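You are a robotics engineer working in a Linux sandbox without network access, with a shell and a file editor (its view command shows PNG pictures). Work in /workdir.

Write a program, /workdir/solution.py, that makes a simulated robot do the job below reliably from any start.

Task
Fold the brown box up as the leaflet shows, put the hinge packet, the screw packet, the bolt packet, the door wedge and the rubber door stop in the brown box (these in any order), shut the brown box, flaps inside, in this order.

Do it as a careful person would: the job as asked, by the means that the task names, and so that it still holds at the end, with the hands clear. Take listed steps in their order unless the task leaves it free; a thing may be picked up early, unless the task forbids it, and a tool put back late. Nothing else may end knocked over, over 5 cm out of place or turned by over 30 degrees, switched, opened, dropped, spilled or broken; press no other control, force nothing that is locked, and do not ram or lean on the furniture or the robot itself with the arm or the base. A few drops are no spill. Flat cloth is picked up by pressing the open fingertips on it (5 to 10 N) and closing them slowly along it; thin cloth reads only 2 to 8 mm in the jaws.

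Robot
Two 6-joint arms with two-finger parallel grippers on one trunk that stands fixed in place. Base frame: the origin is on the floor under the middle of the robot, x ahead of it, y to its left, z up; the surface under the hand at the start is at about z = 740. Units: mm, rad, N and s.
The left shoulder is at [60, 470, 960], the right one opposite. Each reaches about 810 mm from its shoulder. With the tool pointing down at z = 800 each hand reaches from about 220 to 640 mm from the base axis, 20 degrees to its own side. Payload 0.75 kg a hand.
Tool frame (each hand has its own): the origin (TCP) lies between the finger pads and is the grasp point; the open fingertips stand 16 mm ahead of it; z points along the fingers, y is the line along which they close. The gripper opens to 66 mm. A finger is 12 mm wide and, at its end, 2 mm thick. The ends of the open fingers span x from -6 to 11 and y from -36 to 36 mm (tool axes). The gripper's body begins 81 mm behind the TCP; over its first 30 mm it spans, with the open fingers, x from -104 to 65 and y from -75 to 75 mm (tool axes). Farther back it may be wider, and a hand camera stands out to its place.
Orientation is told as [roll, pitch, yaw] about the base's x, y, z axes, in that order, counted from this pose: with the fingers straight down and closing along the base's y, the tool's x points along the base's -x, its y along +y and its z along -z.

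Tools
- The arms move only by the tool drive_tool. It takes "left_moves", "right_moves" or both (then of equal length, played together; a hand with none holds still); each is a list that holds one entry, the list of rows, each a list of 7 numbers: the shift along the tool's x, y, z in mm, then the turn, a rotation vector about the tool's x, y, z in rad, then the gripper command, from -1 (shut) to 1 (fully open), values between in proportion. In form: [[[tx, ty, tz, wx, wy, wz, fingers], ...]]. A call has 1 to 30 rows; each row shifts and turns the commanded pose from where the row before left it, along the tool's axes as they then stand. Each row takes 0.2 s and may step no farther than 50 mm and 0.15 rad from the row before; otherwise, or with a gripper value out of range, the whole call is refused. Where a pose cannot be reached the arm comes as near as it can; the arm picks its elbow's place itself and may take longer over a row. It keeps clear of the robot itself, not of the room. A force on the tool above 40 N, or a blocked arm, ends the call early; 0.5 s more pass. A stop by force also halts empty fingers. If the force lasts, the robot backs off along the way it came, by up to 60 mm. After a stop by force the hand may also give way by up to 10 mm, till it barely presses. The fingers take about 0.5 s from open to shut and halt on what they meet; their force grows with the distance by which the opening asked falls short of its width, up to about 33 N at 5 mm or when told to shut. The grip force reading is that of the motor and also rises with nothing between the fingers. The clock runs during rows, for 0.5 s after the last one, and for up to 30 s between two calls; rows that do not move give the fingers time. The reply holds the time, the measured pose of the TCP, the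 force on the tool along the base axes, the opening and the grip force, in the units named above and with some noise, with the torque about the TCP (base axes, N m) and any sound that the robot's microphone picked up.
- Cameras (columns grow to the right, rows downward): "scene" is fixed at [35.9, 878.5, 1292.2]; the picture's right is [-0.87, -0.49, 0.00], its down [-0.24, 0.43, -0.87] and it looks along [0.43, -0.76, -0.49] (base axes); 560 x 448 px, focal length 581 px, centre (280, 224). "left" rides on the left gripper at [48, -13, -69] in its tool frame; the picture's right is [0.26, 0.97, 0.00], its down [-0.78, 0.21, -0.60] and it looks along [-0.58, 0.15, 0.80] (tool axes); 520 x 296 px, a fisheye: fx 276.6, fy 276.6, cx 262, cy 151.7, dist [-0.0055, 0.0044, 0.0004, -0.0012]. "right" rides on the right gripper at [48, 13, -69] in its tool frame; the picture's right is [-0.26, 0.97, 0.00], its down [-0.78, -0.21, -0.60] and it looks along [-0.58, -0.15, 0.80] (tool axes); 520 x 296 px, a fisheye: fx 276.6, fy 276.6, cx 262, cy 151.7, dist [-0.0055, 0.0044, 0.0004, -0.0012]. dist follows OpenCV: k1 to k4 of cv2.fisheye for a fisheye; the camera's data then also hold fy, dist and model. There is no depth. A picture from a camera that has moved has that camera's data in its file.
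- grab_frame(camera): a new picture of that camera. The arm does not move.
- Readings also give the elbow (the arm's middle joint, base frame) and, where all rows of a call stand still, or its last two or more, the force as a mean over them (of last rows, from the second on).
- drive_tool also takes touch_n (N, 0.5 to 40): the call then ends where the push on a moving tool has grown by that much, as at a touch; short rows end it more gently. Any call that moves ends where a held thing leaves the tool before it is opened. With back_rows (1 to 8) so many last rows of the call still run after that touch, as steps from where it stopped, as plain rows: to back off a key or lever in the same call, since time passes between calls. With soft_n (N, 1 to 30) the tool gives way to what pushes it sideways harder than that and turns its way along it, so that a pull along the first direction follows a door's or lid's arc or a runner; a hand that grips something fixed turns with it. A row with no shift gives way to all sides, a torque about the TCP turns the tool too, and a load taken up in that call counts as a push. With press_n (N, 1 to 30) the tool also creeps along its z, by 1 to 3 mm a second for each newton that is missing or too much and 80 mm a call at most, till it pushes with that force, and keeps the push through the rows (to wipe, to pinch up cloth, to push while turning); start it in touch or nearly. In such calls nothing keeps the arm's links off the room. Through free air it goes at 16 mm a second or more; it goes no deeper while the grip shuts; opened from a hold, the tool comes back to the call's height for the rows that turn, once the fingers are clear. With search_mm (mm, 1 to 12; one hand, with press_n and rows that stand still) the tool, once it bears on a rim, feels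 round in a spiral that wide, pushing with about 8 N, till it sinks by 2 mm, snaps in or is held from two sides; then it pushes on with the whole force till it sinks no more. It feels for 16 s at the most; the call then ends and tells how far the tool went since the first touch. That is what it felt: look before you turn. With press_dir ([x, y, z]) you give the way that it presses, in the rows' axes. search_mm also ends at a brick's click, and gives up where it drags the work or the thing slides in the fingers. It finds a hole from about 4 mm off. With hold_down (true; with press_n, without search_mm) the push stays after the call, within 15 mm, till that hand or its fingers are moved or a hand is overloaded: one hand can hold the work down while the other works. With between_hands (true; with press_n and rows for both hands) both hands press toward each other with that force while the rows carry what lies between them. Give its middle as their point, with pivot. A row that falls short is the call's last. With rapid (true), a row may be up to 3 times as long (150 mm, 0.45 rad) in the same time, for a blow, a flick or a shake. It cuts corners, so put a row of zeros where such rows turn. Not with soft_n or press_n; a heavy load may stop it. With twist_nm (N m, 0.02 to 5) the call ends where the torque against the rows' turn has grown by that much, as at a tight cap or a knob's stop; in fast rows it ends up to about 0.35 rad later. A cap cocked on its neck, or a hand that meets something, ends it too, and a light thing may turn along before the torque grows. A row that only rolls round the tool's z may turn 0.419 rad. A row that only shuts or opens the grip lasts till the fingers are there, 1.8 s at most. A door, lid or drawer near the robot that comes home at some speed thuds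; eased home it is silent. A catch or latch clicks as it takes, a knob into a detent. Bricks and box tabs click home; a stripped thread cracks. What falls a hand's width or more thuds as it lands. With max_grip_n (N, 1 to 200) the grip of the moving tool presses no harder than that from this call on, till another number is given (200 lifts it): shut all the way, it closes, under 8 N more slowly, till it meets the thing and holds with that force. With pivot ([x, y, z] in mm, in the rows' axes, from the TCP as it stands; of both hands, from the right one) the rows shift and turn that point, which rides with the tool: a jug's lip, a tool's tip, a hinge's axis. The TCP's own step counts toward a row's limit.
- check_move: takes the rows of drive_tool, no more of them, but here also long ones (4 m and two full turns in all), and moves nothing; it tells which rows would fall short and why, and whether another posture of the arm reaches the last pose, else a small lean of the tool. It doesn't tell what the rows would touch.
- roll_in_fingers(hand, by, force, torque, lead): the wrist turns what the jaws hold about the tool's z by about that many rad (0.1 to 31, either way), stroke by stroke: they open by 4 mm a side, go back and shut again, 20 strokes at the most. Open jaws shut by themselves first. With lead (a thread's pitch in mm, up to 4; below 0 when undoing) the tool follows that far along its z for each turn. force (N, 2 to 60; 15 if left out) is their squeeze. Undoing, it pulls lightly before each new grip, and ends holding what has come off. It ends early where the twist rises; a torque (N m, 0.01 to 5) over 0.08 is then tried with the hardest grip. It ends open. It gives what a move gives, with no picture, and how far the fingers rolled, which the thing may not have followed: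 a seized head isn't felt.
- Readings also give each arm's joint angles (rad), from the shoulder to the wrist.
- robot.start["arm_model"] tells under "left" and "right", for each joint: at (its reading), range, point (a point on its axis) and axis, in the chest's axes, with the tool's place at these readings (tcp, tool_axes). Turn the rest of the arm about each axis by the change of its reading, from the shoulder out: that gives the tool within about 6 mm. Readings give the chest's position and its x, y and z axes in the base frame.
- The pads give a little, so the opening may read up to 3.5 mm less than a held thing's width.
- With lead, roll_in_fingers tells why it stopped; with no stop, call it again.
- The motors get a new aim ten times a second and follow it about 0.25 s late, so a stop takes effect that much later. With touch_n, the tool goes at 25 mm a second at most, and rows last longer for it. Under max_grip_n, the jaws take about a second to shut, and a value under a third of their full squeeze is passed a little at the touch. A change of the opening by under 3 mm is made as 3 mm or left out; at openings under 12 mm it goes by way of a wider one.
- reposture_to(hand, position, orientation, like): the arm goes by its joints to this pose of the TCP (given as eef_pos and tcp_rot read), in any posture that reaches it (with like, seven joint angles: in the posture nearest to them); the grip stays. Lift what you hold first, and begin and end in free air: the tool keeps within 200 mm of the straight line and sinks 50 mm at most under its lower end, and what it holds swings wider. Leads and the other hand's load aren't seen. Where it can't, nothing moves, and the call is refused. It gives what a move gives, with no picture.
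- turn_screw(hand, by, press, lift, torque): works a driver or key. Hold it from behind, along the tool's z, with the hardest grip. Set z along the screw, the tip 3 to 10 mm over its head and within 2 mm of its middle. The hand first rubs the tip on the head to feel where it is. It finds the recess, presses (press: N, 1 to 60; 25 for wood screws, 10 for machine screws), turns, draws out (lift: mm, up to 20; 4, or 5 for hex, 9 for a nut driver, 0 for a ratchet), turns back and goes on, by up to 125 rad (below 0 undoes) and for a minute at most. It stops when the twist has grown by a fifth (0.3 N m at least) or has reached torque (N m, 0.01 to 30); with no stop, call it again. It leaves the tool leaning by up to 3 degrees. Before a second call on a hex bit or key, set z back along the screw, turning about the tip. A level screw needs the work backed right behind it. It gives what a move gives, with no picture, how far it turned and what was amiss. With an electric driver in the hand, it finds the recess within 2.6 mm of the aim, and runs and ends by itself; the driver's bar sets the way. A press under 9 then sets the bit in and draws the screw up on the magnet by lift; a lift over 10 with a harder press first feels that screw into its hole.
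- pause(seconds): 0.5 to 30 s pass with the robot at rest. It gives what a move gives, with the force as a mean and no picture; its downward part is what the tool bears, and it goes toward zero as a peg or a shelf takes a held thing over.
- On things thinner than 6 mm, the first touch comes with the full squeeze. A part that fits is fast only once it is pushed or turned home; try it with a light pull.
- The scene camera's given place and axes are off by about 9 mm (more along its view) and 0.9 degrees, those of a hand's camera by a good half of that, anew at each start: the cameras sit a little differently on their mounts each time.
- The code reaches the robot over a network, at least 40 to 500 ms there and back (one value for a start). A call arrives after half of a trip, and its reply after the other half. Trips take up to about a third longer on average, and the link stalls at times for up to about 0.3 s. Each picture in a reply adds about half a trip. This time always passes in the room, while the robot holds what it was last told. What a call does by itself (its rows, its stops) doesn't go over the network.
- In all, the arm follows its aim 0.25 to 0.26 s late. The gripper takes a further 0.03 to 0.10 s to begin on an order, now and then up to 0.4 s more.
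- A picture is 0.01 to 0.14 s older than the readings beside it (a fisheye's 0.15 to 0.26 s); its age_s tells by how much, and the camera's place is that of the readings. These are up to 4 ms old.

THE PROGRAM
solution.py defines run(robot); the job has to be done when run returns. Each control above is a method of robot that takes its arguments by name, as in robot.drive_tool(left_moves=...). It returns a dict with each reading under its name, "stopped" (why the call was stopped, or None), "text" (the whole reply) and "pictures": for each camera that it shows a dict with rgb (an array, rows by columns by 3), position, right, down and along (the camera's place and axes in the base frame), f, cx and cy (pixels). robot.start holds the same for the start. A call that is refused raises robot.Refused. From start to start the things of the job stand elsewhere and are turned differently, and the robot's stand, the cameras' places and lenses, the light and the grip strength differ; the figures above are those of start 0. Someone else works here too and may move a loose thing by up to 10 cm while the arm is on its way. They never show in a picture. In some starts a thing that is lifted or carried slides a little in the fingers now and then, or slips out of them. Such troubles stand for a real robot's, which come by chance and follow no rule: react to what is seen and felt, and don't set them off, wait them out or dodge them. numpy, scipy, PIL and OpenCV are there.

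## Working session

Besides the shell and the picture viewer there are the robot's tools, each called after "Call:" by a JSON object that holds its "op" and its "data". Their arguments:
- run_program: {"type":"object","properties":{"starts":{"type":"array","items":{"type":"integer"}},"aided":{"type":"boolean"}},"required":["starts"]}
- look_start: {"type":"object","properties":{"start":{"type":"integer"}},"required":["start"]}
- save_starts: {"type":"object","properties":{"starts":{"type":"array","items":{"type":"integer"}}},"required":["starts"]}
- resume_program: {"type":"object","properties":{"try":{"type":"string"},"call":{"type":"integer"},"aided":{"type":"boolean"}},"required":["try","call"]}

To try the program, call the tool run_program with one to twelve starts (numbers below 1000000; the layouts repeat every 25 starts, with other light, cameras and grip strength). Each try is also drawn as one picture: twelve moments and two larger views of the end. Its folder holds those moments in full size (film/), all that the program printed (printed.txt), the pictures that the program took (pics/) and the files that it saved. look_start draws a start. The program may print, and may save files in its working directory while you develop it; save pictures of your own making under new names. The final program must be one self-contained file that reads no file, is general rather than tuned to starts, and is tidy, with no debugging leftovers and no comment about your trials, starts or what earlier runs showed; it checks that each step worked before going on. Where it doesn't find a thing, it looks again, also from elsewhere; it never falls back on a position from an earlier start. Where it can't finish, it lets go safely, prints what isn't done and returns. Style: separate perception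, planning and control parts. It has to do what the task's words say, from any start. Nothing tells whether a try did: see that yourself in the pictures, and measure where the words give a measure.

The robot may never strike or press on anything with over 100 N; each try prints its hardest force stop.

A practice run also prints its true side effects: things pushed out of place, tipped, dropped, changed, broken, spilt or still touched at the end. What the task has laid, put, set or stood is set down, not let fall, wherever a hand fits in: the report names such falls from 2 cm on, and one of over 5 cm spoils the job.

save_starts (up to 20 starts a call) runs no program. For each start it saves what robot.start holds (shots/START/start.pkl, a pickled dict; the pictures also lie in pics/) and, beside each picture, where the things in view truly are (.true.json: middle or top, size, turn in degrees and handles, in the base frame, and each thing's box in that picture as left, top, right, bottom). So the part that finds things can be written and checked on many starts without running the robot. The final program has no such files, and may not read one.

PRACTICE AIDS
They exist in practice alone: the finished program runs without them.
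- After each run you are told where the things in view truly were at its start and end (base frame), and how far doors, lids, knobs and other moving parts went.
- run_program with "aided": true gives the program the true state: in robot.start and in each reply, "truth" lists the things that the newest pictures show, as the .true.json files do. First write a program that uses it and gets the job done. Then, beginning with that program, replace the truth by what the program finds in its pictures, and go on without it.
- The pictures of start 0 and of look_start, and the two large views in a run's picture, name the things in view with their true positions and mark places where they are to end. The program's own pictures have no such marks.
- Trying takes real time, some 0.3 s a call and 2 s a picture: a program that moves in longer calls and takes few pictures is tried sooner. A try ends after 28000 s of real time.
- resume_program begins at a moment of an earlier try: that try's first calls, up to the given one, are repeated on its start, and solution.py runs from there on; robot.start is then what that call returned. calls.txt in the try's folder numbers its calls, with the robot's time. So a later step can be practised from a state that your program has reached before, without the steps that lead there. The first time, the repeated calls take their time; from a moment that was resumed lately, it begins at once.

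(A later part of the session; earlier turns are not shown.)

Call:
{"op": "run_program", "data": {"starts": [52,62,53,54,57,60,61,63,64,65,67,69], "aided": true}}

```text
start 52: the program ran to its end; ended at 2027 s after 780 calls; force stops 0; side effects: none; picture: runs/078_start52/film.png
truly, at the start (base frame, mm): brown box middle [426.0, -146.0, 741.0], turned 33.0 degrees; hinge packet middle [515.0, 300.0, 749.0], turned -39.0 degrees; brown box inside top [425.0, -145.0, 743.0], turned 33.0 degrees; screw packet middle [663.0, 267.0, 750.0], turned 45.0 degrees; bolt packet middle [329.0, 359.0, 749.0], turned 79.0 degrees; door wedge middle [449.0, -466.0, 750.0], turned 81.0 degrees; rubber door stop middle [376.0, -403.0, 750.0], turned -92.0 degrees; brown box front wall middle [483.0, -235.0, 741.0], turned to -0.0 degrees (shut 90.0, open 0.0); brown box wall top middle [498.0, -258.0, 741.0], turned to -0.0 degrees (shut 90.0, open 0.0); brown box right lid wing middle [414.0, 95.0, 741.0], turned to 0.0 degrees (shut 90.0, open 0.0); brown box left front ear middle [374.0, -307.0, 741.0], turned to -0.0 degrees (shut 90.0, open 0.0); brown box inner wall middle [512.0, -281.0, 741.0], turned to -0.0 degrees (shut 90.0, open 0.0); brown box left side middle [316.0, -217.0, 741.0], turned to 0.0 degrees (shut 90.0, open 0.0); brown box lid flap middle [262.0, 108.0, 741.0], turned to 0.0 degrees (shut 90.0, open 0.0); brown box lid middle [314.0, 27.0, 741.0], turned to -0.0 degrees (shut 90.0, open 0.0); brown box right back ear middle [478.0, 13.0, 741.0], turned to 0.0 degrees (shut 90.0, open 0.0)
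truly, at the end (base frame, mm): brown box middle [400.0, 0.0, 741.0], turned 1.0 degrees; hinge packet middle [446.0, 19.0, 752.0], turned -177.0 degrees; brown box inside top [400.0, 2.0, 743.0], turned 1.0 degrees; screw packet middle [531.0, 331.0, 750.0], turned 86.0 degrees; bolt packet middle [364.0, 14.0, 752.0], turned 1.0 degrees; door wedge middle [426.0, -36.0, 753.0], turned -179.0 degrees; rubber door stop middle [345.0, -33.0, 753.0], turned -92.0 degrees; brown box lid flap middle [396.0, 240.0, 875.0], turned to 72.5 degrees (shut 90.0, open 0.0); brown box left lid wing middle [297.0, 175.0, 829.0], turned to 95.4 degrees (shut 90.0, open 0.0); brown box lid middle [397.0, 185.0, 812.0], turned to 3.8 degrees (shut 90.0, open 0.0); brown box right lid wing middle [497.0, 178.0, 829.0], turned to 96.6 degrees (shut 90.0, open 0.0); brown box wall top middle [402.0, -78.0, 790.0], turned to 90.4 degrees (shut 90.0, open 0.0); brown box back wall middle [399.0, 102.0, 754.0], turned to 32.1 degrees (shut 90.0, open 0.0); brown box front wall middle [402.0, -82.0, 766.0], turned to 89.4 degrees (shut 90.0, open 0.0); brown box left back ear middle [319.0, 79.0, 766.0], turned to 85.8 degrees (shut 90.0, open 0.0); brown box inner wall middle [402.0, -75.0, 766.0], turned to 88.8 degrees (shut 90.0, open 0.0)
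truly, parts that move: brown box front wall turns from 90 (shut) to 0 (open) degrees: -0 at the start, -0.2 to 90.4 on the way, 89.4 at the end; brown box wall top turns from 90 (shut) to 0 (open) degrees: -0 at the start, -0 to 102.9 on the way, 90.4 at the end; brown box right lid wing turns from 90 (shut) to 0 (open) degrees: 0 at the start, 0 to 172 on the way, 96.6 at the end; brown box left front ear turns from 90 (shut) to 0 (open) degrees: -0 at the start, -31 to 161.2 on the way, 89.6 at the end; brown box inner wall turns from 90 (shut) to 0 (open) degrees: -0 at the start, -1.4 to 110.4 on the way, 88.8 at the end; brown box left side turns from 90 (shut) to 0 (open) degrees: 0 at the start, 0 to 150.2 on the way, 89.8 at the end; brown box lid flap turns from 90 (shut) to 0 (open) degrees: 0 at the start, 0 to 135.1 on the way, 72.5 at the end; brown box lid turns from 90 (shut) to 0 (open) degrees: -0 at the start, -0.6 to 19.2 on the way, 3.8 at the end

start 62: the program ran to its end; ended at 1430 s after 576 calls; force stops 0; side effects: none; picture: runs/078_start62/film.png
truly, at the start (base frame, mm): brown box middle [431.0, 67.0, 741.0], turned -178.0 degrees; hinge packet middle [657.0, 339.0, 749.0], turned -101.0 degrees; brown box inside top [431.0, 65.0, 743.0], turned -178.0 degrees; screw packet middle [329.0, 320.0, 750.0], turned 136.0 degrees; bolt packet middle [414.0, 432.0, 749.0], turned 146.0 degrees; door wedge middle [525.0, -393.0, 750.0], turned -71.0 degrees; rubber door stop middle [370.0, -334.0, 750.0], turned -156.0 degrees; brown box inner wall middle [425.0, 227.0, 741.0], turned to -0.0 degrees (shut 90.0, open 0.0); brown box wall top middle [426.0, 200.0, 741.0], turned to -0.0 degrees (shut 90.0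, open 0.0); brown box front wall middle [427.0, 173.0, 741.0], turned to -0.0 degrees (shut 90.0, open 0.0); brown box left front ear middle [558.0, 180.0, 741.0], turned to -0.0 degrees (shut 90.0, open 0.0); brown box right lid wing middle [319.0, -147.0, 741.0], turned to 0.0 degrees (shut 90.0, open 0.0); brown box right back ear middle [305.0, -43.0, 741.0], turned to 0.0 degrees (shut 90.0, open 0.0); brown box right front ear middle [297.0, 169.0, 741.0], turned to -0.0 degrees (shut 90.0, open 0.0); brown box lid middle [439.0, -139.0, 741.0], turned to 0.0 degrees (shut 90.0, open 0.0); brown box back wall middle [436.0, -38.0, 741.0], turned to -0.0 degrees (shut 90.0, open 0.0)
truly, at the end (base frame, mm): brown box middle [407.0, -1.0, 741.0], turned 177.0 degrees; brown box inside top [407.0, -2.0, 743.0], turned 177.0 degrees; brown box wall top middle [412.0, 78.0, 790.0], turned to 88.6 degrees (shut 90.0, open 0.0); brown box front wall middle [412.0, 81.0, 766.0], turned to 89.4 degrees (shut 90.0, open 0.0); brown box lid flap middle [411.0, 70.0, 771.0], turned to 87.5 degrees (shut 90.0, open 0.0); brown box back wall middle [403.0, -83.0, 766.0], turned to 87.3 degrees (shut 90.0, open 0.0); brown box right side middle [301.0, 5.0, 766.0], turned to 90.2 degrees (shut 90.0, open 0.0); brown box right lid wing middle [306.0, 1.0, 772.0], turned to 92.0 degrees (shut 90.0, open 0.0); brown box lid middle [407.0, -8.0, 790.0], turned to 92.0 degrees (shut 90.0, open 0.0)
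truly, parts that move: brown box inner wall turns from 90 (shut) to 0 (open) degrees: -0 at the start, -0 to 110.2 on the way, 90.6 at the end; brown box wall top turns from 90 (shut) to 0 (open) degrees: -0 at the start, -0 to 100.7 on the way, 88.6 at the end; brown box front wall turns from 90 (shut) to 0 (open) degrees: -0 at the start, -0.2 to 90.6 on the way, 89.4 at the end; brown box left front ear turns from 90 (shut) to 0 (open) degrees: -0 at the start, -25.8 to 159.3 on the way, 89.6 at the end; brown box right lid wing turns from 90 (shut) to 0 (open) degrees: 0 at the start, 0 to 170.1 on the way, 92 at the end; brown box right back ear turns from 90 (shut) to 0 (open) degrees: 0 at the start, -31.7 to 159.3 on the way, 89.4 at the end; brown box right front ear turns from 90 (shut) to 0 (open) degrees: -0 at the start, -31.4 to 161.1 on the way, 89.6 at the end; brown box lid turns from 90 (shut) to 0 (open) degrees: 0 at the start, -0.7 to 94.1 on the way, 92 at the end

start 53: the program ran to its end; ended at 1400 s after 560 calls; force stops 1, the hardest at 47 N; side effects: none; picture: runs/078_start53/film.png
truly, at the start (base frame, mm): brown box middle [444.0, 56.0, 741.0], turned -169.0 degrees; hinge packet middle [354.0, 363.0, 749.0], turned -36.0 degrees; brown box inside top [444.0, 54.0, 743.0], turned -169.0 degrees; screw packet middle [721.0, 342.0, 750.0], turned 64.0 degrees; bolt packet middle [482.0, 441.0, 749.0], turned -136.0 degrees; door wedge middle [379.0, -326.0, 750.0], turned -25.0 degrees; rubber door stop middle [381.0, -403.0, 750.0], turned -149.0 degrees; brown box right back ear middle [337.0, -73.0, 741.0], turned to 0.0 degrees (shut 90.0, open 0.0); brown box right lid wing middle [367.0, -173.0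, 741.0], turned to 0.0 degrees (shut 90.0, open 0.0); brown box right side middle [316.0, 30.0, 741.0], turned to 0.0 degrees (shut 90.0, open 0.0); brown box back wall middle [465.0, -48.0, 741.0], turned to -0.0 degrees (shut 90.0, open 0.0); brown box lid middle [484.0, -146.0, 741.0], turned to 0.0 degrees (shut 90.0, open 0.0); brown box lid flap middle [503.0, -241.0, 741.0], turned to 0.0 degrees (shut 90.0, open 0.0); brown box right front ear middle [295.0, 136.0, 741.0], turned to -0.0 degrees (shut 90.0, open 0.0); brown box inner wall middle [412.0, 213.0, 741.0], turned to -0.0 degrees (shut 90.0, open 0.0); brown box left back ear middle [592.0, -22.0, 741.0], turned to 0.0 degrees (shut 90.0, open 0.0)
truly, at the end (base frame, mm): brown box middle [396.0, -9.0, 741.0], turned 178.0 degrees; brown box inside top [396.0, -11.0, 743.0], turned 178.0 degrees; brown box wall top middle [399.0, 69.0, 790.0], turned to 88.9 degrees (shut 90.0, open 0.0); brown box back wall middle [394.0, -92.0, 766.0], turned to 87.5 degrees (shut 90.0, open 0.0); brown box front wall middle [399.0, 73.0, 766.0], turned to 89.4 degrees (shut 90.0, open 0.0); brown box inner wall middle [399.0, 66.0, 766.0], turned to 90.2 degrees (shut 90.0, open 0.0); brown box lid flap middle [398.0, 61.0, 767.0], turned to 86.1 degrees (shut 90.0, open 0.0); brown box lid middle [396.0, -16.0, 788.0], turned to 93.6 degrees (shut 90.0, open 0.0)
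truly, parts that move: brown box right back ear turns from 90 (shut) to 0 (open) degrees: 0 at the start, -28.7 to 160.4 on the way, 89.4 at the end; brown box right lid wing turns from 90 (shut) to 0 (open) degrees: 0 at the start, 0 to 172 on the way, 96.1 at the end; brown box right side turns from 90 (shut) to 0 (open) degrees: 0 at the start, 0 to 149.5 on the way, 90.6 at the end; brown box back wall turns from 90 (shut) to 0 (open) degrees: -0 at the start, -2.4 to 90.5 on the way, 87.5 at the end; brown box lid turns from 90 (shut) to 0 (open) degrees: 0 at the start, -0.6 to 94.1 on the way, 93.6 at the end; brown box lid flap turns from 90 (shut) to 0 (open) degrees: 0 at the start, 0 to 136.5 on the way, 86.1 at the end; brown box right front ear turns from 90 (shut) to 0 (open) degrees: -0 at the start, -28.6 to 161.1 on the way, 89.6 at the end; brown box inner wall turns from 90 (shut) to 0 (open) degrees: -0 at the start, -0 to 110.5 on the way, 90.2 at the end

start 54: the program ran to its end; ended at 1414 s after 564 calls; force stops 0; side effects: none; picture: runs/078_start54/film.png
truly, at the start (base frame, mm): brown box middle [459.0, 131.0, 741.0], turned -177.0 degrees; hinge packet middle [354.0, 348.0, 749.0], turned 21.0 degrees; brown box inside top [460.0, 129.0, 743.0], turned -177.0 degrees; screw packet middle [558.0, 423.0, 750.0], turned 46.0 degrees; bolt packet middle [632.0, 296.0, 749.0], turned 2.0 degrees; door wedge middle [474.0, -320.0, 750.0], turned 117.0 degrees; rubber door stop middle [345.0, -352.0, 750.0], turned 109.0 degrees; brown box inner wall middle [452.0, 290.0, 741.0], turned to -0.0 degrees (shut 90.0, open 0.0); brown box wall top middle [453.0, 264.0, 741.0], turned to -0.0 degrees (shut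 90.0, open 0.0); brown box front wall middle [454.0, 236.0, 741.0], turned to -0.0 degrees (shut 90.0, open 0.0); brown box right lid wing middle [350.0, -85.0, 741.0], turned to 0.0 degrees (shut 90.0, open 0.0); brown box left front ear middle [585.0, 244.0, 741.0], turned to -0.0 degrees (shut 90.0, open 0.0); brown box right front ear middle [324.0, 231.0, 741.0], turned to -0.0 degrees (shut 90.0, open 0.0); brown box right back ear middle [334.0, 19.0, 741.0], turned to 0.0 degrees (shut 90.0, open 0.0); brown box lid middle [470.0, -75.0, 741.0], turned to 0.0 degrees (shut 90.0, open 0.0); brown box lid flap middle [474.0, -171.0, 741.0], turned to 0.0 degrees (shut 90.0, open 0.0)
truly, at the end (base frame, mm): brown box middle [398.0, -13.0, 741.0], turned 178.0 degrees; brown box inside top [398.0, -15.0, 743.0], turned 178.0 degrees; brown box back wall middle [394.0, -96.0, 766.0], turned to 87.4 degrees (shut 90.0, open 0.0); brown box right back ear middle [315.0, -88.0, 766.0], turned to 89.4 degrees (shut 90.0, open 0.0); brown box wall top middle [401.0, 65.0, 790.0], turned to 88.3 degrees (shut 90.0, open 0.0); brown box front wall middle [401.0, 69.0, 766.0], turned to 89.4 degrees (shut 90.0, open 0.0); brown box inner wall middle [401.0, 62.0, 766.0], turned to 90.9 degrees (shut 90.0, open 0.0); brown box lid flap middle [401.0, 57.0, 769.0], turned to 86.8 degrees (shut 90.0, open 0.0); brown box lid middle [398.0, -20.0, 789.0], turned to 92.8 degrees (shut 90.0, open 0.0); brown box right lid wing middle [298.0, -13.0, 771.0], turned to 95.4 degrees (shut 90.0, open 0.0)
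truly, parts that move: brown box inner wall turns from 90 (shut) to 0 (open) degrees: -0 at the start, -0 to 109.5 on the way, 90.9 at the end; brown box wall top turns from 90 (shut) to 0 (open) degrees: -0 at the start, -0 to 98.9 on the way, 88.3 at the end; brown box front wall turns from 90 (shut) to 0 (open) degrees: -0 at the start, -0.2 to 90.8 on the way, 89.4 at the end; brown box right lid wing turns from 90 (shut) to 0 (open) degrees: 0 at the start, 0 to 172 on the way, 95.4 at the end; brown box left front ear turns from 90 (shut) to 0 (open) degrees: -0 at the start, -27 to 158.6 on the way, 89.6 at the end; brown box right front ear turns from 90 (shut) to 0 (open) degrees: -0 at the start, -30.7 to 159.1 on the way, 89.6 at the end; brown box right back ear turns from 90 (shut) to 0 (open) degrees: 0 at the start, -30.9 to 161.5 on the way, 89.4 at the end; brown box lid turns from 90 (shut) to 0 (open) degrees: 0 at the start, -0.7 to 93.1 on the way, 92.8 at the end

start 57: the program ran to its end; ended at 1604 s after 555 calls; force stops 0; side effects: none; picture: runs/078_start57/film.png
truly, at the start (base frame, mm): brown box middle [365.0, 61.0, 741.0], turned 172.0 degrees; hinge packet middle [319.0, 301.0, 749.0], turned 156.0 degrees; brown box inside top [364.0, 60.0, 743.0], turned 172.0 degrees; screw packet middle [467.0, 426.0, 750.0], turned -70.0 degrees; bolt packet middle [558.0, 371.0, 749.0], turned 24.0 degrees; door wedge middle [357.0, -349.0, 750.0], turned -62.0 degrees; rubber door stop middle [243.0, -314.0, 750.0], turned 87.0 degrees; brown box lid middle [337.0, -143.0, 741.0], turned to 0.0 degrees (shut 90.0, open 0.0); brown box back wall middle [350.0, -43.0, 741.0], turned to -0.0 degrees (shut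 90.0, open 0.0); brown box right lid wing middle [217.0, -130.0, 741.0], turned to 0.0 degrees (shut 90.0, open 0.0); brown box left lid wing middle [456.0, -162.0, 741.0], turned to 0.0 degrees (shut 90.0, open 0.0); brown box lid flap middle [324.0, -238.0, 741.0], turned to 0.0 degrees (shut 90.0, open 0.0); brown box right back ear middle [221.0, -25.0, 741.0], turned to 0.0 degrees (shut 90.0, open 0.0); brown box inner wall middle [386.0, 220.0, 741.0], turned to -0.0 degrees (shut 90.0, open 0.0); brown box left back ear middle [480.0, -60.0, 741.0], turned to 0.0 degrees (shut 90.0, open 0.0); brown box wall top middle [382.0, 193.0, 741.0], turned to -0.0 degrees (shut 90.0, open 0.0)
truly, at the end (base frame, mm): brown box middle [407.0, -6.0, 741.0], turned 179.0 degrees; brown box inside top [407.0, -8.0, 743.0], turned 179.0 degrees; brown box wall top middle [408.0, 72.0, 790.0], turned to 87.6 degrees (shut 90.0, open 0.0); brown box back wall middle [406.0, -89.0, 766.0], turned to 87.5 degrees (shut 90.0, open 0.0); brown box front wall middle [408.0, 76.0, 766.0], turned to 89.4 degrees (shut 90.0, open 0.0); brown box inner wall middle [408.0, 69.0, 766.0], turned to 91.5 degrees (shut 90.0, open 0.0); brown box lid flap middle [408.0, 64.0, 767.0], turned to 86.0 degrees (shut 90.0, open 0.0); brown box lid middle [407.0, -13.0, 788.0], turned to 93.7 degrees (shut 90.0, open 0.0)
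truly, parts that move: brown box lid turns from 90 (shut) to 0 (open) degrees: 0 at the start, -0.5 to 93.8 on the way, 93.7 at the end; brown box back wall turns from 90 (shut) to 0 (open) degrees: -0 at the start, -3 to 90.5 on the way, 87.5 at the end; brown box right lid wing turns from 90 (shut) to 0 (open) degrees: 0 at the start, 0 to 170.4 on the way, 95.6 at the end; brown box left lid wing turns from 90 (shut) to 0 (open) degrees: 0 at the start, 0 to 172 on the way, 97.9 at the end; brown box lid flap turns from 90 (shut) to 0 (open) degrees: 0 at the start, 0 to 137.9 on the way, 86 at the end; brown box right back ear turns from 90 (shut) to 0 (open) degrees: 0 at the start, -34.9 to 159.7 on the way, 89.4 at the end; brown box inner wall turns from 90 (shut) to 0 (open) degrees: -0 at the start, -0 to 110.8 on the way, 91.5 at the end; brown box left back ear turns from 90 (shut) to 0 (open) degrees: 0 at the start, -28.3 to 160 on the way, 89.4 at the end

start 60: the program ran to its end; ended at 1411 s after 565 calls; force stops 4, the hardest at 45 N; side effects: none; picture: runs/078_start60/film.png
truly, at the start (base frame, mm): brown box middle [379.0, 87.0, 741.0], turned -164.0 degrees; hinge packet middle [434.0, 329.0, 749.0], turned -39.0 degrees; brown box inside top [380.0, 86.0, 743.0], turned -164.0 degrees; screw packet middle [262.0, 322.0, 750.0], turned -34.0 degrees; bolt packet middle [379.0, 424.0, 749.0], turned 177.0 degrees; door wedge middle [295.0, -266.0, 750.0], turned -51.0 degrees; rubber door stop middle [476.0, -268.0, 750.0], turned -143.0 degrees; brown box back wall middle [409.0, -14.0, 741.0], turned to -0.0 degrees (shut 90.0, open 0.0); brown box right back ear middle [283.0, -50.0, 741.0], turned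 to 0.0 degrees (shut 90.0, open 0.0); brown box lid middle [437.0, -111.0, 741.0], turned to 0.0 degrees (shut 90.0, open 0.0); brown box right side middle [254.0, 51.0, 741.0], turned to 0.0 degrees (shut 90.0, open 0.0); brown box right lid wing middle [322.0, -147.0, 741.0], turned to 0.0 degrees (shut 90.0, open 0.0); brown box inner wall middle [335.0, 241.0, 741.0], turned to -0.0 degrees (shut 90.0, open 0.0); brown box wall top middle [342.0, 215.0, 741.0], turned to -0.0 degrees (shut 90.0, open 0.0); brown box front wall middle [350.0, 189.0, 741.0], turned to -0.0 degrees (shut 90.0, open 0.0); brown box left back ear middle [534.0, 23.0, 741.0], turned to 0.0 degrees (shut 90.0, open 0.0)
truly, at the end (base frame, mm): brown box middle [432.0, -4.0, 741.0], turned -179.0 degrees; brown box inside top [432.0, -6.0, 743.0], turned -179.0 degrees; brown box lid flap middle [431.0, 64.0, 808.0], turned to 88.7 degrees (shut 90.0, open 0.0); brown box wall top middle [431.0, 74.0, 789.0], turned to 95.0 degrees (shut 90.0, open 0.0); brown box front wall middle [431.0, 77.0, 766.0], turned to 89.4 degrees (shut 90.0, open 0.0); brown box lid middle [433.0, -15.0, 808.0], turned to 79.8 degrees (shut 90.0, open 0.0); brown box right lid wing middle [331.0, -9.0, 791.0], turned to 92.2 degrees (shut 90.0, open 0.0); brown box right side middle [326.0, -6.0, 766.0], turned to 90.4 degrees (shut 90.0, open 0.0); brown box left lid wing middle [533.0, -6.0, 791.0], turned to 95.2 degrees (shut 90.0, open 0.0); brown box left side middle [539.0, -2.0, 766.0], turned to 89.8 degrees (shut 90.0, open 0.0); brown box right back ear middle [355.0, -84.0, 765.0], turned to 89.4 degrees (shut 90.0, open 0.0); brown box back wall middle [434.0, -88.0, 766.0], turned to 86.0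 degrees (shut 90.0, open 0.0); box leaflet middle [744.0, 52.0, 873.0], turned -94.0 degrees
truly, parts that move: brown box back wall turns from 90 (shut) to 0 (open) degrees: -0 at the start, -3 to 90.6 on the way, 86 at the end; brown box right back ear turns from 90 (shut) to 0 (open) degrees: 0 at the start, -30.4 to 160.7 on the way, 89.4 at the end; brown box lid turns from 90 (shut) to 0 (open) degrees: 0 at the start, -0.8 to 83 on the way, 79.8 at the end; brown box right side turns from 90 (shut) to 0 (open) degrees: 0 at the start, 0 to 150.1 on the way, 90.4 at the end; brown box right lid wing turns from 90 (shut) to 0 (open) degrees: 0 at the start, 0 to 171.2 on the way, 92.2 at the end; brown box inner wall turns from 90 (shut) to 0 (open) degrees: -0 at the start, -0 to 106.6 on the way, 84.1 at the end; brown box wall top turns from 90 (shut) to 0 (open) degrees: -0 at the start, -0 to 98.2 on the way, 95 at the end; brown box front wall turns from 90 (shut) to 0 (open) degrees: -0 at the start, -0.2 to 90.5 on the way, 89.4 at the end

start 61: the program ran to its end; ended at 1409 s after 536 calls; force stops 0; side effects: none; picture: runs/078_start61/film.png
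truly, at the start (base frame, mm): brown box middle [416.0, 29.0, 741.0], turned 177.0 degrees; hinge packet middle [350.0, 308.0, 749.0], turned -99.0 degrees; brown box inside top [416.0, 27.0, 743.0], turned 177.0 degrees; screw packet middle [412.0, 439.0, 750.0], turned -19.0 degrees; bolt packet middle [586.0, 411.0, 749.0], turned -96.0 degrees; door wedge middle [318.0, -360.0, 750.0], turned -38.0 degrees; rubber door stop middle [291.0, -479.0, 750.0], turned -7.0 degrees; brown box right back ear middle [280.0, -69.0, 741.0], turned to 0.0 degrees (shut 90.0, open 0.0); brown box back wall middle [410.0, -77.0, 741.0], turned to -0.0 degrees (shut 90.0, open 0.0); brown box right lid wing middle [284.0, -174.0, 741.0], turned to 0.0 degrees (shut 90.0, open 0.0); brown box lid middle [404.0, -177.0, 741.0], turned to 0.0 degrees (shut 90.0, open 0.0); brown box right side middle [285.0, 36.0, 741.0], turned to 0.0 degrees (shut 90.0, open 0.0); brown box lid flap middle [399.0, -273.0, 741.0], turned to 0.0 degrees (shut 90.0, open 0.0); brown box left back ear middle [540.0, -84.0, 741.0], turned to 0.0 degrees (shut 90.0, open 0.0); brown box left lid wing middle [525.0, -187.0, 741.0], turned to 0.0 degrees (shut 90.0, open 0.0); brown box inner wall middle [425.0, 188.0, 741.0], turned to -0.0 degrees (shut 90.0, open 0.0)
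truly, at the end (base frame, mm): brown box middle [408.0, 2.0, 741.0], turned 178.0 degrees; brown box inside top [408.0, 0.0, 743.0], turned 178.0 degrees; brown box wall top middle [410.0, 81.0, 790.0], turned to 89.2 degrees (shut 90.0, open 0.0); brown box front wall middle [410.0, 84.0, 766.0], turned to 89.4 degrees (shut 90.0, open 0.0); brown box back wall middle [405.0, -81.0, 766.0], turned to 87.5 degrees (shut 90.0, open 0.0); brown box inner wall middle [410.0, 77.0, 766.0], turned to 90.0 degrees (shut 90.0, open 0.0); brown box lid middle [408.0, -5.0, 787.0], turned to 94.3 degrees (shut 90.0, open 0.0)
truly, parts that move: brown box right back ear turns from 90 (shut) to 0 (open) degrees: 0 at the start, -32.4 to 160.8 on the way, 89.5 at the end; brown box back wall turns from 90 (shut) to 0 (open) degrees: -0 at the start, -2.9 to 90.5 on the way, 87.5 at the end; brown box right lid wing turns from 90 (shut) to 0 (open) degrees: 0 at the start, 0 to 172 on the way, 95.7 at the end; brown box lid turns from 90 (shut) to 0 (open) degrees: 0 at the start, -0.7 to 94.7 on the way, 94.3 at the end; brown box right side turns from 90 (shut) to 0 (open) degrees: 0 at the start, 0 to 150.6 on the way, 90.7 at the end; brown box lid flap turns from 90 (shut) to 0 (open) degrees: 0 at the start, 0 to 122.9 on the way, 85.4 at the end; brown box left back ear turns from 90 (shut) to 0 (open) degrees: 0 at the start, -25.8 to 158.3 on the way, 89.4 at the end; brown box left lid wing turns from 90 (shut) to 0 (open) degrees: 0 at the start, 0 to 172 on the way, 95.3 at the end

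start 63: the program ran to its end; ended at 1299 s after 501 calls; force stops 0; side effects: none; picture: runs/078_start63/film.png
truly, at the start (base frame, mm): brown box middle [402.0, 59.0, 741.0], turned -169.0 degrees; hinge packet middle [383.0, 365.0, 749.0], turned 11.0 degrees; brown box inside top [402.0, 57.0, 743.0], turned -169.0 degrees; screw packet middle [486.0, 335.0, 750.0], turned 81.0 degrees; bolt packet middle [290.0, 331.0, 749.0], turned 65.0 degrees; door wedge middle [427.0, -327.0, 750.0], turned 44.0 degrees; rubber door stop middle [310.0, -445.0, 750.0], turned 70.0 degrees; brown box right back ear middle [293.0, -69.0, 741.0], turned to 0.0 degrees (shut 90.0, open 0.0); brown box inner wall middle [372.0, 216.0, 741.0], turned to -0.0 degrees (shut 90.0, open 0.0); brown box wall top middle [377.0, 189.0, 741.0], turned to -0.0 degrees (shut 90.0, open 0.0); brown box right side middle [273.0, 34.0, 741.0], turned to 0.0 degrees (shut 90.0, open 0.0); brown box front wall middle [382.0, 163.0, 741.0], turned to -0.0 degrees (shut 90.0, open 0.0); brown box right lid wing middle [322.0, -170.0, 741.0], turned to 0.0 degrees (shut 90.0, open 0.0); brown box back wall middle [421.0, -45.0, 741.0], turned to -0.0 degrees (shut 90.0, open 0.0); brown box left front ear middle [510.0, 188.0, 741.0], turned to -0.0 degrees (shut 90.0, open 0.0); brown box right front ear middle [253.0, 140.0, 741.0], turned to -0.0 degrees (shut 90.0, open 0.0)
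truly, at the end (base frame, mm): brown box middle [416.0, 27.0, 741.0], turned 179.0 degrees; brown box inside top [416.0, 26.0, 743.0], turned 179.0 degrees; brown box wall top middle [418.0, 106.0, 790.0], turned to 88.3 degrees (shut 90.0, open 0.0); brown box front wall middle [418.0, 109.0, 766.0], turned to 89.4 degrees (shut 90.0, open 0.0); brown box inner wall middle [418.0, 102.0, 766.0], turned to 90.8 degrees (shut 90.0, open 0.0); brown box lid flap middle [418.0, 98.0, 769.0], turned to 86.6 degrees (shut 90.0, open 0.0); brown box back wall middle [414.0, -55.0, 766.0], turned to 87.4 degrees (shut 90.0, open 0.0); brown box right side middle [310.0, 30.0, 766.0], turned to 90.5 degrees (shut 90.0, open 0.0); brown box lid middle [416.0, 20.0, 789.0], turned to 93.0 degrees (shut 90.0, open 0.0); brown box right lid wing middle [317.0, 26.0, 771.0], turned to 98.2 degrees (shut 90.0, open 0.0)
truly, parts that move: brown box right back ear turns from 90 (shut) to 0 (open) degrees: 0 at the start, -31.5 to 161.7 on the way, 89.4 at the end; brown box inner wall turns from 90 (shut) to 0 (open) degrees: -0 at the start, -0 to 109.2 on the way, 90.8 at the end; brown box wall top turns from 90 (shut) to 0 (open) degrees: -0 at the start, -0 to 101.3 on the way, 88.3 at the end; brown box right side turns from 90 (shut) to 0 (open) degrees: 0 at the start, 0 to 150.3 on the way, 90.5 at the end; brown box front wall turns from 90 (shut) to 0 (open) degrees: -0 at the start, -0.2 to 90.4 on the way, 89.4 at the end; brown box right lid wing turns from 90 (shut) to 0 (open) degrees: 0 at the start, 0 to 172 on the way, 98.2 at the end; brown box back wall turns from 90 (shut) to 0 (open) degrees: -0 at the start, -3.6 to 90.5 on the way, 87.4 at the end; brown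 box left front ear turns from 90 (shut) to 0 (open) degrees: -0 at the start, -25.8 to 159.5 on the way, 89.6 at the end

start 64: the program ran to its end; ended at 1661 s after 568 calls; force stops 0; side effects: none; picture: runs/078_start64/film.png
truly, at the start (base frame, mm): brown box middle [414.0, 92.0, 741.0], turned -179.0 degrees; hinge packet middle [325.0, 462.0, 749.0], turned -12.0 degrees; brown box inside top [414.0, 91.0, 743.0], turned -179.0 degrees; screw packet middle [393.0, 356.0, 750.0], turned -134.0 degrees; bolt packet middle [706.0, 362.0, 749.0], turned 44.0 degrees; door wedge middle [381.0, -352.0, 750.0], turned 133.0 degrees; rubber door stop middle [513.0, -283.0, 750.0], turned 163.0 degrees; brown box inner wall middle [411.0, 252.0, 741.0], turned to -0.0 degrees (shut 90.0, open 0.0); brown box wall top middle [411.0, 225.0, 741.0], turned to -0.0 degrees (shut 90.0, open 0.0); brown box front wall middle [412.0, 198.0, 741.0], turned to -0.0 degrees (shut 90.0, open 0.0); brown box left front ear middle [542.0, 203.0, 741.0], turned to -0.0 degrees (shut 90.0, open 0.0); brown box right back ear middle [286.0, -16.0, 741.0], turned to 0.0 degrees (shut 90.0, open 0.0); brown box right lid wing middle [298.0, -120.0, 741.0], turned to 0.0 degrees (shut 90.0, open 0.0); brown box right front ear middle [281.0, 197.0, 741.0], turned to -0.0 degrees (shut 90.0, open 0.0); brown box back wall middle [416.0, -13.0, 741.0], turned to -0.0 degrees (shut 90.0, open 0.0); brown box right side middle [284.0, 90.0, 741.0], turned to 0.0 degrees (shut 90.0, open 0.0)
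truly, at the end (base frame, mm): brown box middle [424.0, 52.0, 741.0], turned 178.0 degrees; hinge packet middle [325.0, 462.0, 749.0], turned -12.0 degrees; brown box inside top [424.0, 51.0, 743.0], turned 178.0 degrees; screw packet middle [393.0, 356.0, 750.0], turned -134.0 degrees; bolt packet middle [553.0, 373.0, 749.0], turned 89.0 degrees; door wedge middle [382.0, -423.0, 750.0], turned 179.0 degrees; rubber door stop middle [540.0, -406.0, 750.0], turned -106.0 degrees; brown box inner wall middle [426.0, 140.0, 792.0], turned to 67.3 degrees (shut 90.0, open 0.0); brown box wall top middle [427.0, 163.0, 783.0], turned to 45.2 degrees (shut 90.0, open 0.0); brown box front wall middle [426.0, 149.0, 761.0], turned to 52.2 degrees (shut 90.0, open 0.0); brown box right front ear middle [348.0, 134.0, 766.0], turned to 87.1 degrees (shut 90.0, open 0.0); brown box left front ear middle [504.0, 131.0, 767.0], turned to 85.3 degrees (shut 90.0, open 0.0); brown box right side middle [316.0, 55.0, 766.0], turned to 88.2 degrees (shut 90.0, open 0.0); brown box left side middle [531.0, 49.0, 766.0], turned to 87.4 degrees (shut 90.0, open 0.0); brown box right back ear middle [341.0, -27.0, 766.0], turned to 83.5 degrees (shut 90.0, open 0.0); brown box lid flap middle [415.0, -250.0, 742.0], turned to 0.0 degrees (shut 90.0, open 0.0)
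truly, parts that move: brown box inner wall turns from 90 (shut) to 0 (open) degrees: -0 at the start, -0 to 113.3 on the way, 67.3 at the end; brown box wall top turns from 90 (shut) to 0 (open) degrees: -0 at the start, -0 to 79.8 on the way, 45.2 at the end; brown box front wall turns from 90 (shut) to 0 (open) degrees: -0 at the start, -0.2 to 90.6 on the way, 52.2 at the end; brown box left front ear turns from 90 (shut) to 0 (open) degrees: -0 at the start, -29 to 158.4 on the way, 85.3 at the end; brown box right back ear turns from 90 (shut) to 0 (open) degrees: 0 at the start, -33.6 to 160.5 on the way, 83.5 at the end; brown box right lid wing turns from 90 (shut) to 0 (open) degrees: 0 at the start, 0 to 0.4 on the way, 0.4 at the end; brown box right front ear turns from 90 (shut) to 0 (open) degrees: -0 at the start, -33.3 to 162.3 on the way, 87.1 at the end; brown box back wall turns from 90 (shut) to 0 (open) degrees: -0 at the start, -4.3 to 0.3 on the way, 0.1 at the end

start 65: the program ran to its end; ended at 1489 s after 612 calls; force stops 1, the hardest at 40 N; side effects: none; picture: runs/078_start65/film.png
truly, at the start (base frame, mm): brown box middle [434.0, 207.0, 741.0], turned 172.0 degrees; hinge packet middle [318.0, 542.0, 749.0], turned 171.0 degrees; brown box inside top [433.0, 205.0, 743.0], turned 172.0 degrees; screw packet middle [437.0, 435.0, 750.0], turned -176.0 degrees; bolt packet middle [499.0, 586.0, 749.0], turned -100.0 degrees; rubber door stop middle [619.0, 96.0, 750.0], turned -26.0 degrees; brown box right lid wing middle [285.0, 16.0, 741.0], turned to 0.0 degrees (shut 90.0, open 0.0); brown box right back ear middle [290.0, 121.0, 741.0], turned to 0.0 degrees (shut 90.0, open 0.0); brown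 box lid middle [405.0, 2.0, 741.0], turned to 0.0 degrees (shut 90.0, open 0.0); brown box lid flap middle [392.0, -93.0, 741.0], turned to 0.0 degrees (shut 90.0, open 0.0); brown box right front ear middle [319.0, 331.0, 741.0], turned to -0.0 degrees (shut 90.0, open 0.0); brown box back wall middle [419.0, 102.0, 741.0], turned to -0.0 degrees (shut 90.0, open 0.0); brown box inner wall middle [456.0, 365.0, 741.0], turned to -0.0 degrees (shut 90.0, open 0.0); brown box wall top middle [452.0, 339.0, 741.0], turned to -0.0 degrees (shut 90.0, open 0.0); brown box right side middle [304.0, 225.0, 741.0], turned to 0.0 degrees (shut 90.0, open 0.0); brown box front wall middle [448.0, 311.0, 741.0], turned to -0.0 degrees (shut 90.0, open 0.0)
truly, at the end (base frame, mm): brown box middle [409.0, -3.0, 741.0], turned 178.0 degrees; brown box inside top [409.0, -5.0, 743.0], turned 178.0 degrees; oak peg middle [329.0, -720.0, 767.0], turned 180.0 degrees; oak peg middle [291.0, -720.0, 767.0], turned 180.0 degrees; brown box wall top middle [412.0, 76.0, 790.0], turned to 88.1 degrees (shut 90.0, open 0.0); oak peg middle [253.0, -720.0, 767.0], turned 180.0 degrees; brown box back wall middle [406.0, -86.0, 766.0], turned to 87.4 degrees (shut 90.0, open 0.0); brown box front wall middle [412.0, 79.0, 766.0], turned to 89.4 degrees (shut 90.0, open 0.0); brown box inner wall middle [412.0, 72.0, 766.0], turned to 91.0 degrees (shut 90.0, open 0.0); brown box lid flap middle [412.0, 67.0, 771.0], turned to 87.3 degrees (shut 90.0, open 0.0); end rail middle [290.0, -816.0, 846.0], turned 180.0 degrees; brown box lid middle [409.0, -10.0, 790.0], turned to 92.3 degrees (shut 90.0, open 0.0)
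truly, parts that move: brown box right lid wing turns from 90 (shut) to 0 (open) degrees: 0 at the start, 0 to 171.6 on the way, 97.1 at the end; brown box right back ear turns from 90 (shut) to 0 (open) degrees: 0 at the start, -30.4 to 159.1 on the way, 89.4 at the end; brown box lid turns from 90 (shut) to 0 (open) degrees: 0 at the start, -0.6 to 94 on the way, 92.3 at the end; brown box lid flap turns from 90 (shut) to 0 (open) degrees: 0 at the start, 0 to 139 on the way, 87.3 at the end; brown box right front ear turns from 90 (shut) to 0 (open) degrees: -0 at the start, -30.2 to 159.7 on the way, 89.6 at the end; brown box back wall turns from 90 (shut) to 0 (open) degrees: -0 at the start, -2.8 to 90.5 on the way, 87.4 at the end; brown box inner wall turns from 90 (shut) to 0 (open) degrees: -0 at the start, -0 to 110.7 on the way, 91 at the end; brown box wall top turns from 90 (shut) to 0 (open) degrees: -0 at the start, -0 to 100.9 on the way, 88.1 at the end

start 67: the program ran to its end; ended at 1504 s after 529 calls; force stops 0; side effects: none; picture: runs/078_start67/film.png
truly, at the start (base frame, mm): brown box middle [358.0, 66.0, 741.0], turned -170.0 degrees; hinge packet middle [226.0, 352.0, 749.0], turned 25.0 degrees; brown box inside top [358.0, 64.0, 743.0], turned -170.0 degrees; screw packet middle [567.0, 426.0, 750.0], turned 42.0 degrees; bolt packet middle [467.0, 357.0, 749.0], turned -53.0 degrees; door wedge middle [282.0, -412.0, 750.0], turned 168.0 degrees; rubber door stop middle [642.0, -150.0, 750.0], turned 124.0 degrees; brown box back wall middle [376.0, -39.0, 741.0], turned to -0.0 degrees (shut 90.0, open 0.0); brown box lid middle [393.0, -138.0, 741.0], turned to 0.0 degrees (shut 90.0, open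 0.0); brown box right lid wing middle [275.0, -161.0, 741.0], turned to 0.0 degrees (shut 90.0, open 0.0); brown box right back ear middle [248.0, -61.0, 741.0], turned to 0.0 degrees (shut 90.0, open 0.0); brown box lid flap middle [410.0, -232.0, 741.0], turned to 0.0 degrees (shut 90.0, open 0.0); brown box left lid wing middle [513.0, -120.0, 741.0], turned to 0.0 degrees (shut 90.0, open 0.0); brown box right side middle [229.0, 43.0, 741.0], turned to 0.0 degrees (shut 90.0, open 0.0); brown box left back ear middle [505.0, -16.0, 741.0], turned to 0.0 degrees (shut 90.0, open 0.0); brown box left front ear middle [468.0, 194.0, 741.0], turned to -0.0 degrees (shut 90.0, open 0.0)
truly, at the end (base frame, mm): brown box middle [419.0, 9.0, 741.0], turned 180.0 degrees; brown box inside top [419.0, 7.0, 743.0], turned 180.0 degrees; brown box wall top middle [419.0, 87.0, 790.0], turned to 88.4 degrees (shut 90.0, open 0.0); brown box front wall middle [419.0, 91.0, 766.0], turned to 89.4 degrees (shut 90.0, open 0.0); brown box inner wall middle [419.0, 84.0, 766.0], turned to 90.7 degrees (shut 90.0, open 0.0); brown box lid flap middle [419.0, 79.0, 765.0], turned to 85.6 degrees (shut 90.0, open 0.0); brown box back wall middle [419.0, -74.0, 766.0], turned to 87.5 degrees (shut 90.0, open 0.0); brown box lid middle [419.0, 2.0, 787.0], turned to 94.1 degrees (shut 90.0, open 0.0); brown box right side middle [312.0, 9.0, 766.0], turned to 90.1 degrees (shut 90.0, open 0.0)
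truly, parts that move: brown box back wall turns from 90 (shut) to 0 (open) degrees: -0 at the start, -4 to 90.5 on the way, 87.5 at the end; brown box lid turns from 90 (shut) to 0 (open) degrees: 0 at the start, -0.7 to 94.6 on the way, 94.1 at the end; brown box right lid wing turns from 90 (shut) to 0 (open) degrees: 0 at the start, 0 to 171.6 on the way, 93.6 at the end; brown box right back ear turns from 90 (shut) to 0 (open) degrees: 0 at the start, -35.2 to 162.2 on the way, 89.4 at the end; brown box lid flap turns from 90 (shut) to 0 (open) degrees: 0 at the start, 0 to 133.5 on the way, 85.6 at the end; brown box left lid wing turns from 90 (shut) to 0 (open) degrees: 0 at the start, 0 to 172 on the way, 97.4 at the end; brown box right side turns from 90 (shut) to 0 (open) degrees: 0 at the start, 0 to 151.2 on the way, 90.1 at the end; brown box left back ear turns from 90 (shut) to 0 (open) degrees: 0 at the start, -27.8 to 158.3 on the way, 89.4 at the end

start 69: the program ran to its end; ended at 1523 s after 592 calls; force stops 1, the hardest at 40 N; side effects: none; picture: runs/078_start69/film.png
truly, at the start (base frame, mm): brown box middle [385.0, 82.0, 741.0], turned -168.0 degrees; hinge packet middle [268.0, 301.0, 749.0], turned 93.0 degrees; brown box inside top [385.0, 80.0, 743.0], turned -168.0 degrees; screw packet middle [595.0, 294.0, 750.0], turned 59.0 degrees; bolt packet middle [374.0, 334.0, 749.0], turned -164.0 degrees; door wedge middle [475.0, -436.0, 750.0], turned -73.0 degrees; rubber door stop middle [300.0, -362.0, 750.0], turned -127.0 degrees; brown box left front ear middle [489.0, 215.0, 741.0], turned to -0.0 degrees (shut 90.0, open 0.0); brown box inner wall middle [351.0, 238.0, 741.0], turned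 to -0.0 degrees (shut 90.0, open 0.0); brown box wall top middle [356.0, 212.0, 741.0], turned to -0.0 degrees (shut 90.0, open 0.0); brown box front wall middle [362.0, 185.0, 741.0], turned to -0.0 degrees (shut 90.0, open 0.0); brown box right back ear middle [280.0, -49.0, 741.0], turned to 0.0 degrees (shut 90.0, open 0.0); brown box right lid wing middle [312.0, -149.0, 741.0], turned to 0.0 degrees (shut 90.0, open 0.0); brown box left side middle [513.0, 110.0, 741.0], turned to 0.0 degrees (shut 90.0, open 0.0); brown box right side middle [257.0, 54.0, 741.0], turned to 0.0 degrees (shut 90.0, open 0.0); brown box back wall middle [408.0, -21.0, 741.0], turned to -0.0 degrees (shut 90.0, open 0.0)
truly, at the end (base frame, mm): brown box middle [402.0, 40.0, 741.0], turned 177.0 degrees; brown box inside top [402.0, 38.0, 743.0], turned 177.0 degrees; brown box wall top middle [406.0, 118.0, 790.0], turned to 87.8 degrees (shut 90.0, open 0.0); brown box front wall middle [406.0, 122.0, 766.0], turned to 89.4 degrees (shut 90.0, open 0.0); brown box inner wall middle [406.0, 114.0, 766.0], turned to 91.4 degrees (shut 90.0, open 0.0); brown box lid flap middle [405.0, 110.0, 768.0], turned to 86.5 degrees (shut 90.0, open 0.0); brown box lid middle [401.0, 33.0, 789.0], turned to 93.1 degrees (shut 90.0, open 0.0); brown box right side middle [295.0, 45.0, 766.0], turned to 90.2 degrees (shut 90.0, open 0.0); brown box right lid wing middle [302.0, 41.0, 770.0], turned to 96.3 degrees (shut 90.0, open 0.0); brown box back wall middle [398.0, -43.0, 766.0], turned to 87.4 degrees (shut 90.0, open 0.0)
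truly, parts that move: brown box left front ear turns from 90 (shut) to 0 (open) degrees: -0 at the start, -24.6 to 159.3 on the way, 89.6 at the end; brown box inner wall turns from 90 (shut) to 0 (open) degrees: -0 at the start, -1.5 to 109.2 on the way, 91.4 at the end; brown box wall top turns from 90 (shut) to 0 (open) degrees: -0 at the start, -0.1 to 103.3 on the way, 87.8 at the end; brown box front wall turns from 90 (shut) to 0 (open) degrees: -0 at the start, -0.2 to 90.8 on the way, 89.4 at the end; brown box right back ear turns from 90 (shut) to 0 (open) degrees: 0 at the start, -31.4 to 160.7 on the way, 89.4 at the end; brown box right lid wing turns from 90 (shut) to 0 (open) degrees: 0 at the start, 0 to 172 on the way, 96.3 at the end; brown box left side turns from 90 (shut) to 0 (open) degrees: 0 at the start, 0 to 148 on the way, 89.6 at the end; brown box right side turns from 90 (shut) to 0 (open) degrees: 0 at the start, 0 to 150.3 on the way, 90.2 at the end
```

```bash
cd /workdir; for d in $(ls -d runs/* | tail -12); do echo $d; grep -E "FAILED|^== end|^[a-z].*: " $d/out.txt | cut -c1-150 | head; done
```

```text
runs/078_start52
moving the bolt packet aside: the bolt packet is not in the fingers
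packing the fittings: the fitting has landed on something
packing the fittings: the fitting has landed on something
packing the fittings: the fitting has landed on something
packing the fittings: the fitting has landed on something
packing the fittings: the fitting has landed on something
packing the fittings: the fitting has landed on something
packing the fittings: the fitting has landed on something
packing the fittings: the fitting has landed on something
packing the fittings: the fitting has landed on something
runs/078_start53
rolling the front wall till its tabs click home: stopped in row 6 (left hand): the force on the tool passed its limit at 47 N (the readings are from a
== end call 560 t 1399.8 real 2897 cpu 184 rows 4367
runs/078_start54
== end call 564 t 1413.7 real 2893 cpu 188 rows 4232
runs/078_start57
moving the rubber door stop aside: the rubber door stop is not in the fingers
== end call 555 t 1603.4 real 3193 cpu 185 rows 4372
runs/078_start60
packing the fittings: the rubber door stop is not in the fingers
shutting the lid: stopped in row 1 (left hand): the force on the tool passed its limit at 43 N (the readings are from after the stop); the commanded p
shutting the lid: stopped in row 12 (left hand): the force on the tool passed its limit at 45 N (the readings are from after the stop); the commanded 
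shutting the lid: stopped in row 13 (left hand): the force on the tool passed its limit at 45 N (the readings are from after the stop); the commanded 
shutting the lid: stopped in row 13 (left hand): the force on the tool passed its limit at 43 N (the readings are from after the stop); the commanded 
FAILED 562 Trouble('shutting the lid did not succeed')
runs/078_start61
== end call 536 t 1408.6 real 2863 cpu 180 rows 4170
runs/078_start62
packing the fittings: the screw packet is not to be seen from close by
packing the fittings: the screw packet is not in the fingers
== end call 576 t 1429.7 real 3084 cpu 198 rows 4388
runs/078_start63
== end call 501 t 1299.4 real 2714 cpu 181 rows 4172
runs/078_start64
FAILED 565 Trouble('rolling the front wall till its tabs click home did not succeed')
runs/078_start65
raising a side: stopped in row 3 (left hand): the force on the tool passed its limit at 40 N (the readings are from after the stop); the commanded pos
packing the fittings: the screw packet is not in the fingers
== end call 612 t 1488.7 real 3035 cpu 196 rows 4461
runs/078_start67
== end call 529 t 1503.5 real 3085 cpu 186 rows 4286
runs/078_start69
rolling the front wall till its tabs click home: stopped in row 2 (left hand): the force on the tool passed its limit at 40 N (the readings are from a
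== end call 592 t 1523.2 real 3150 cpu 202 rows 4646
```

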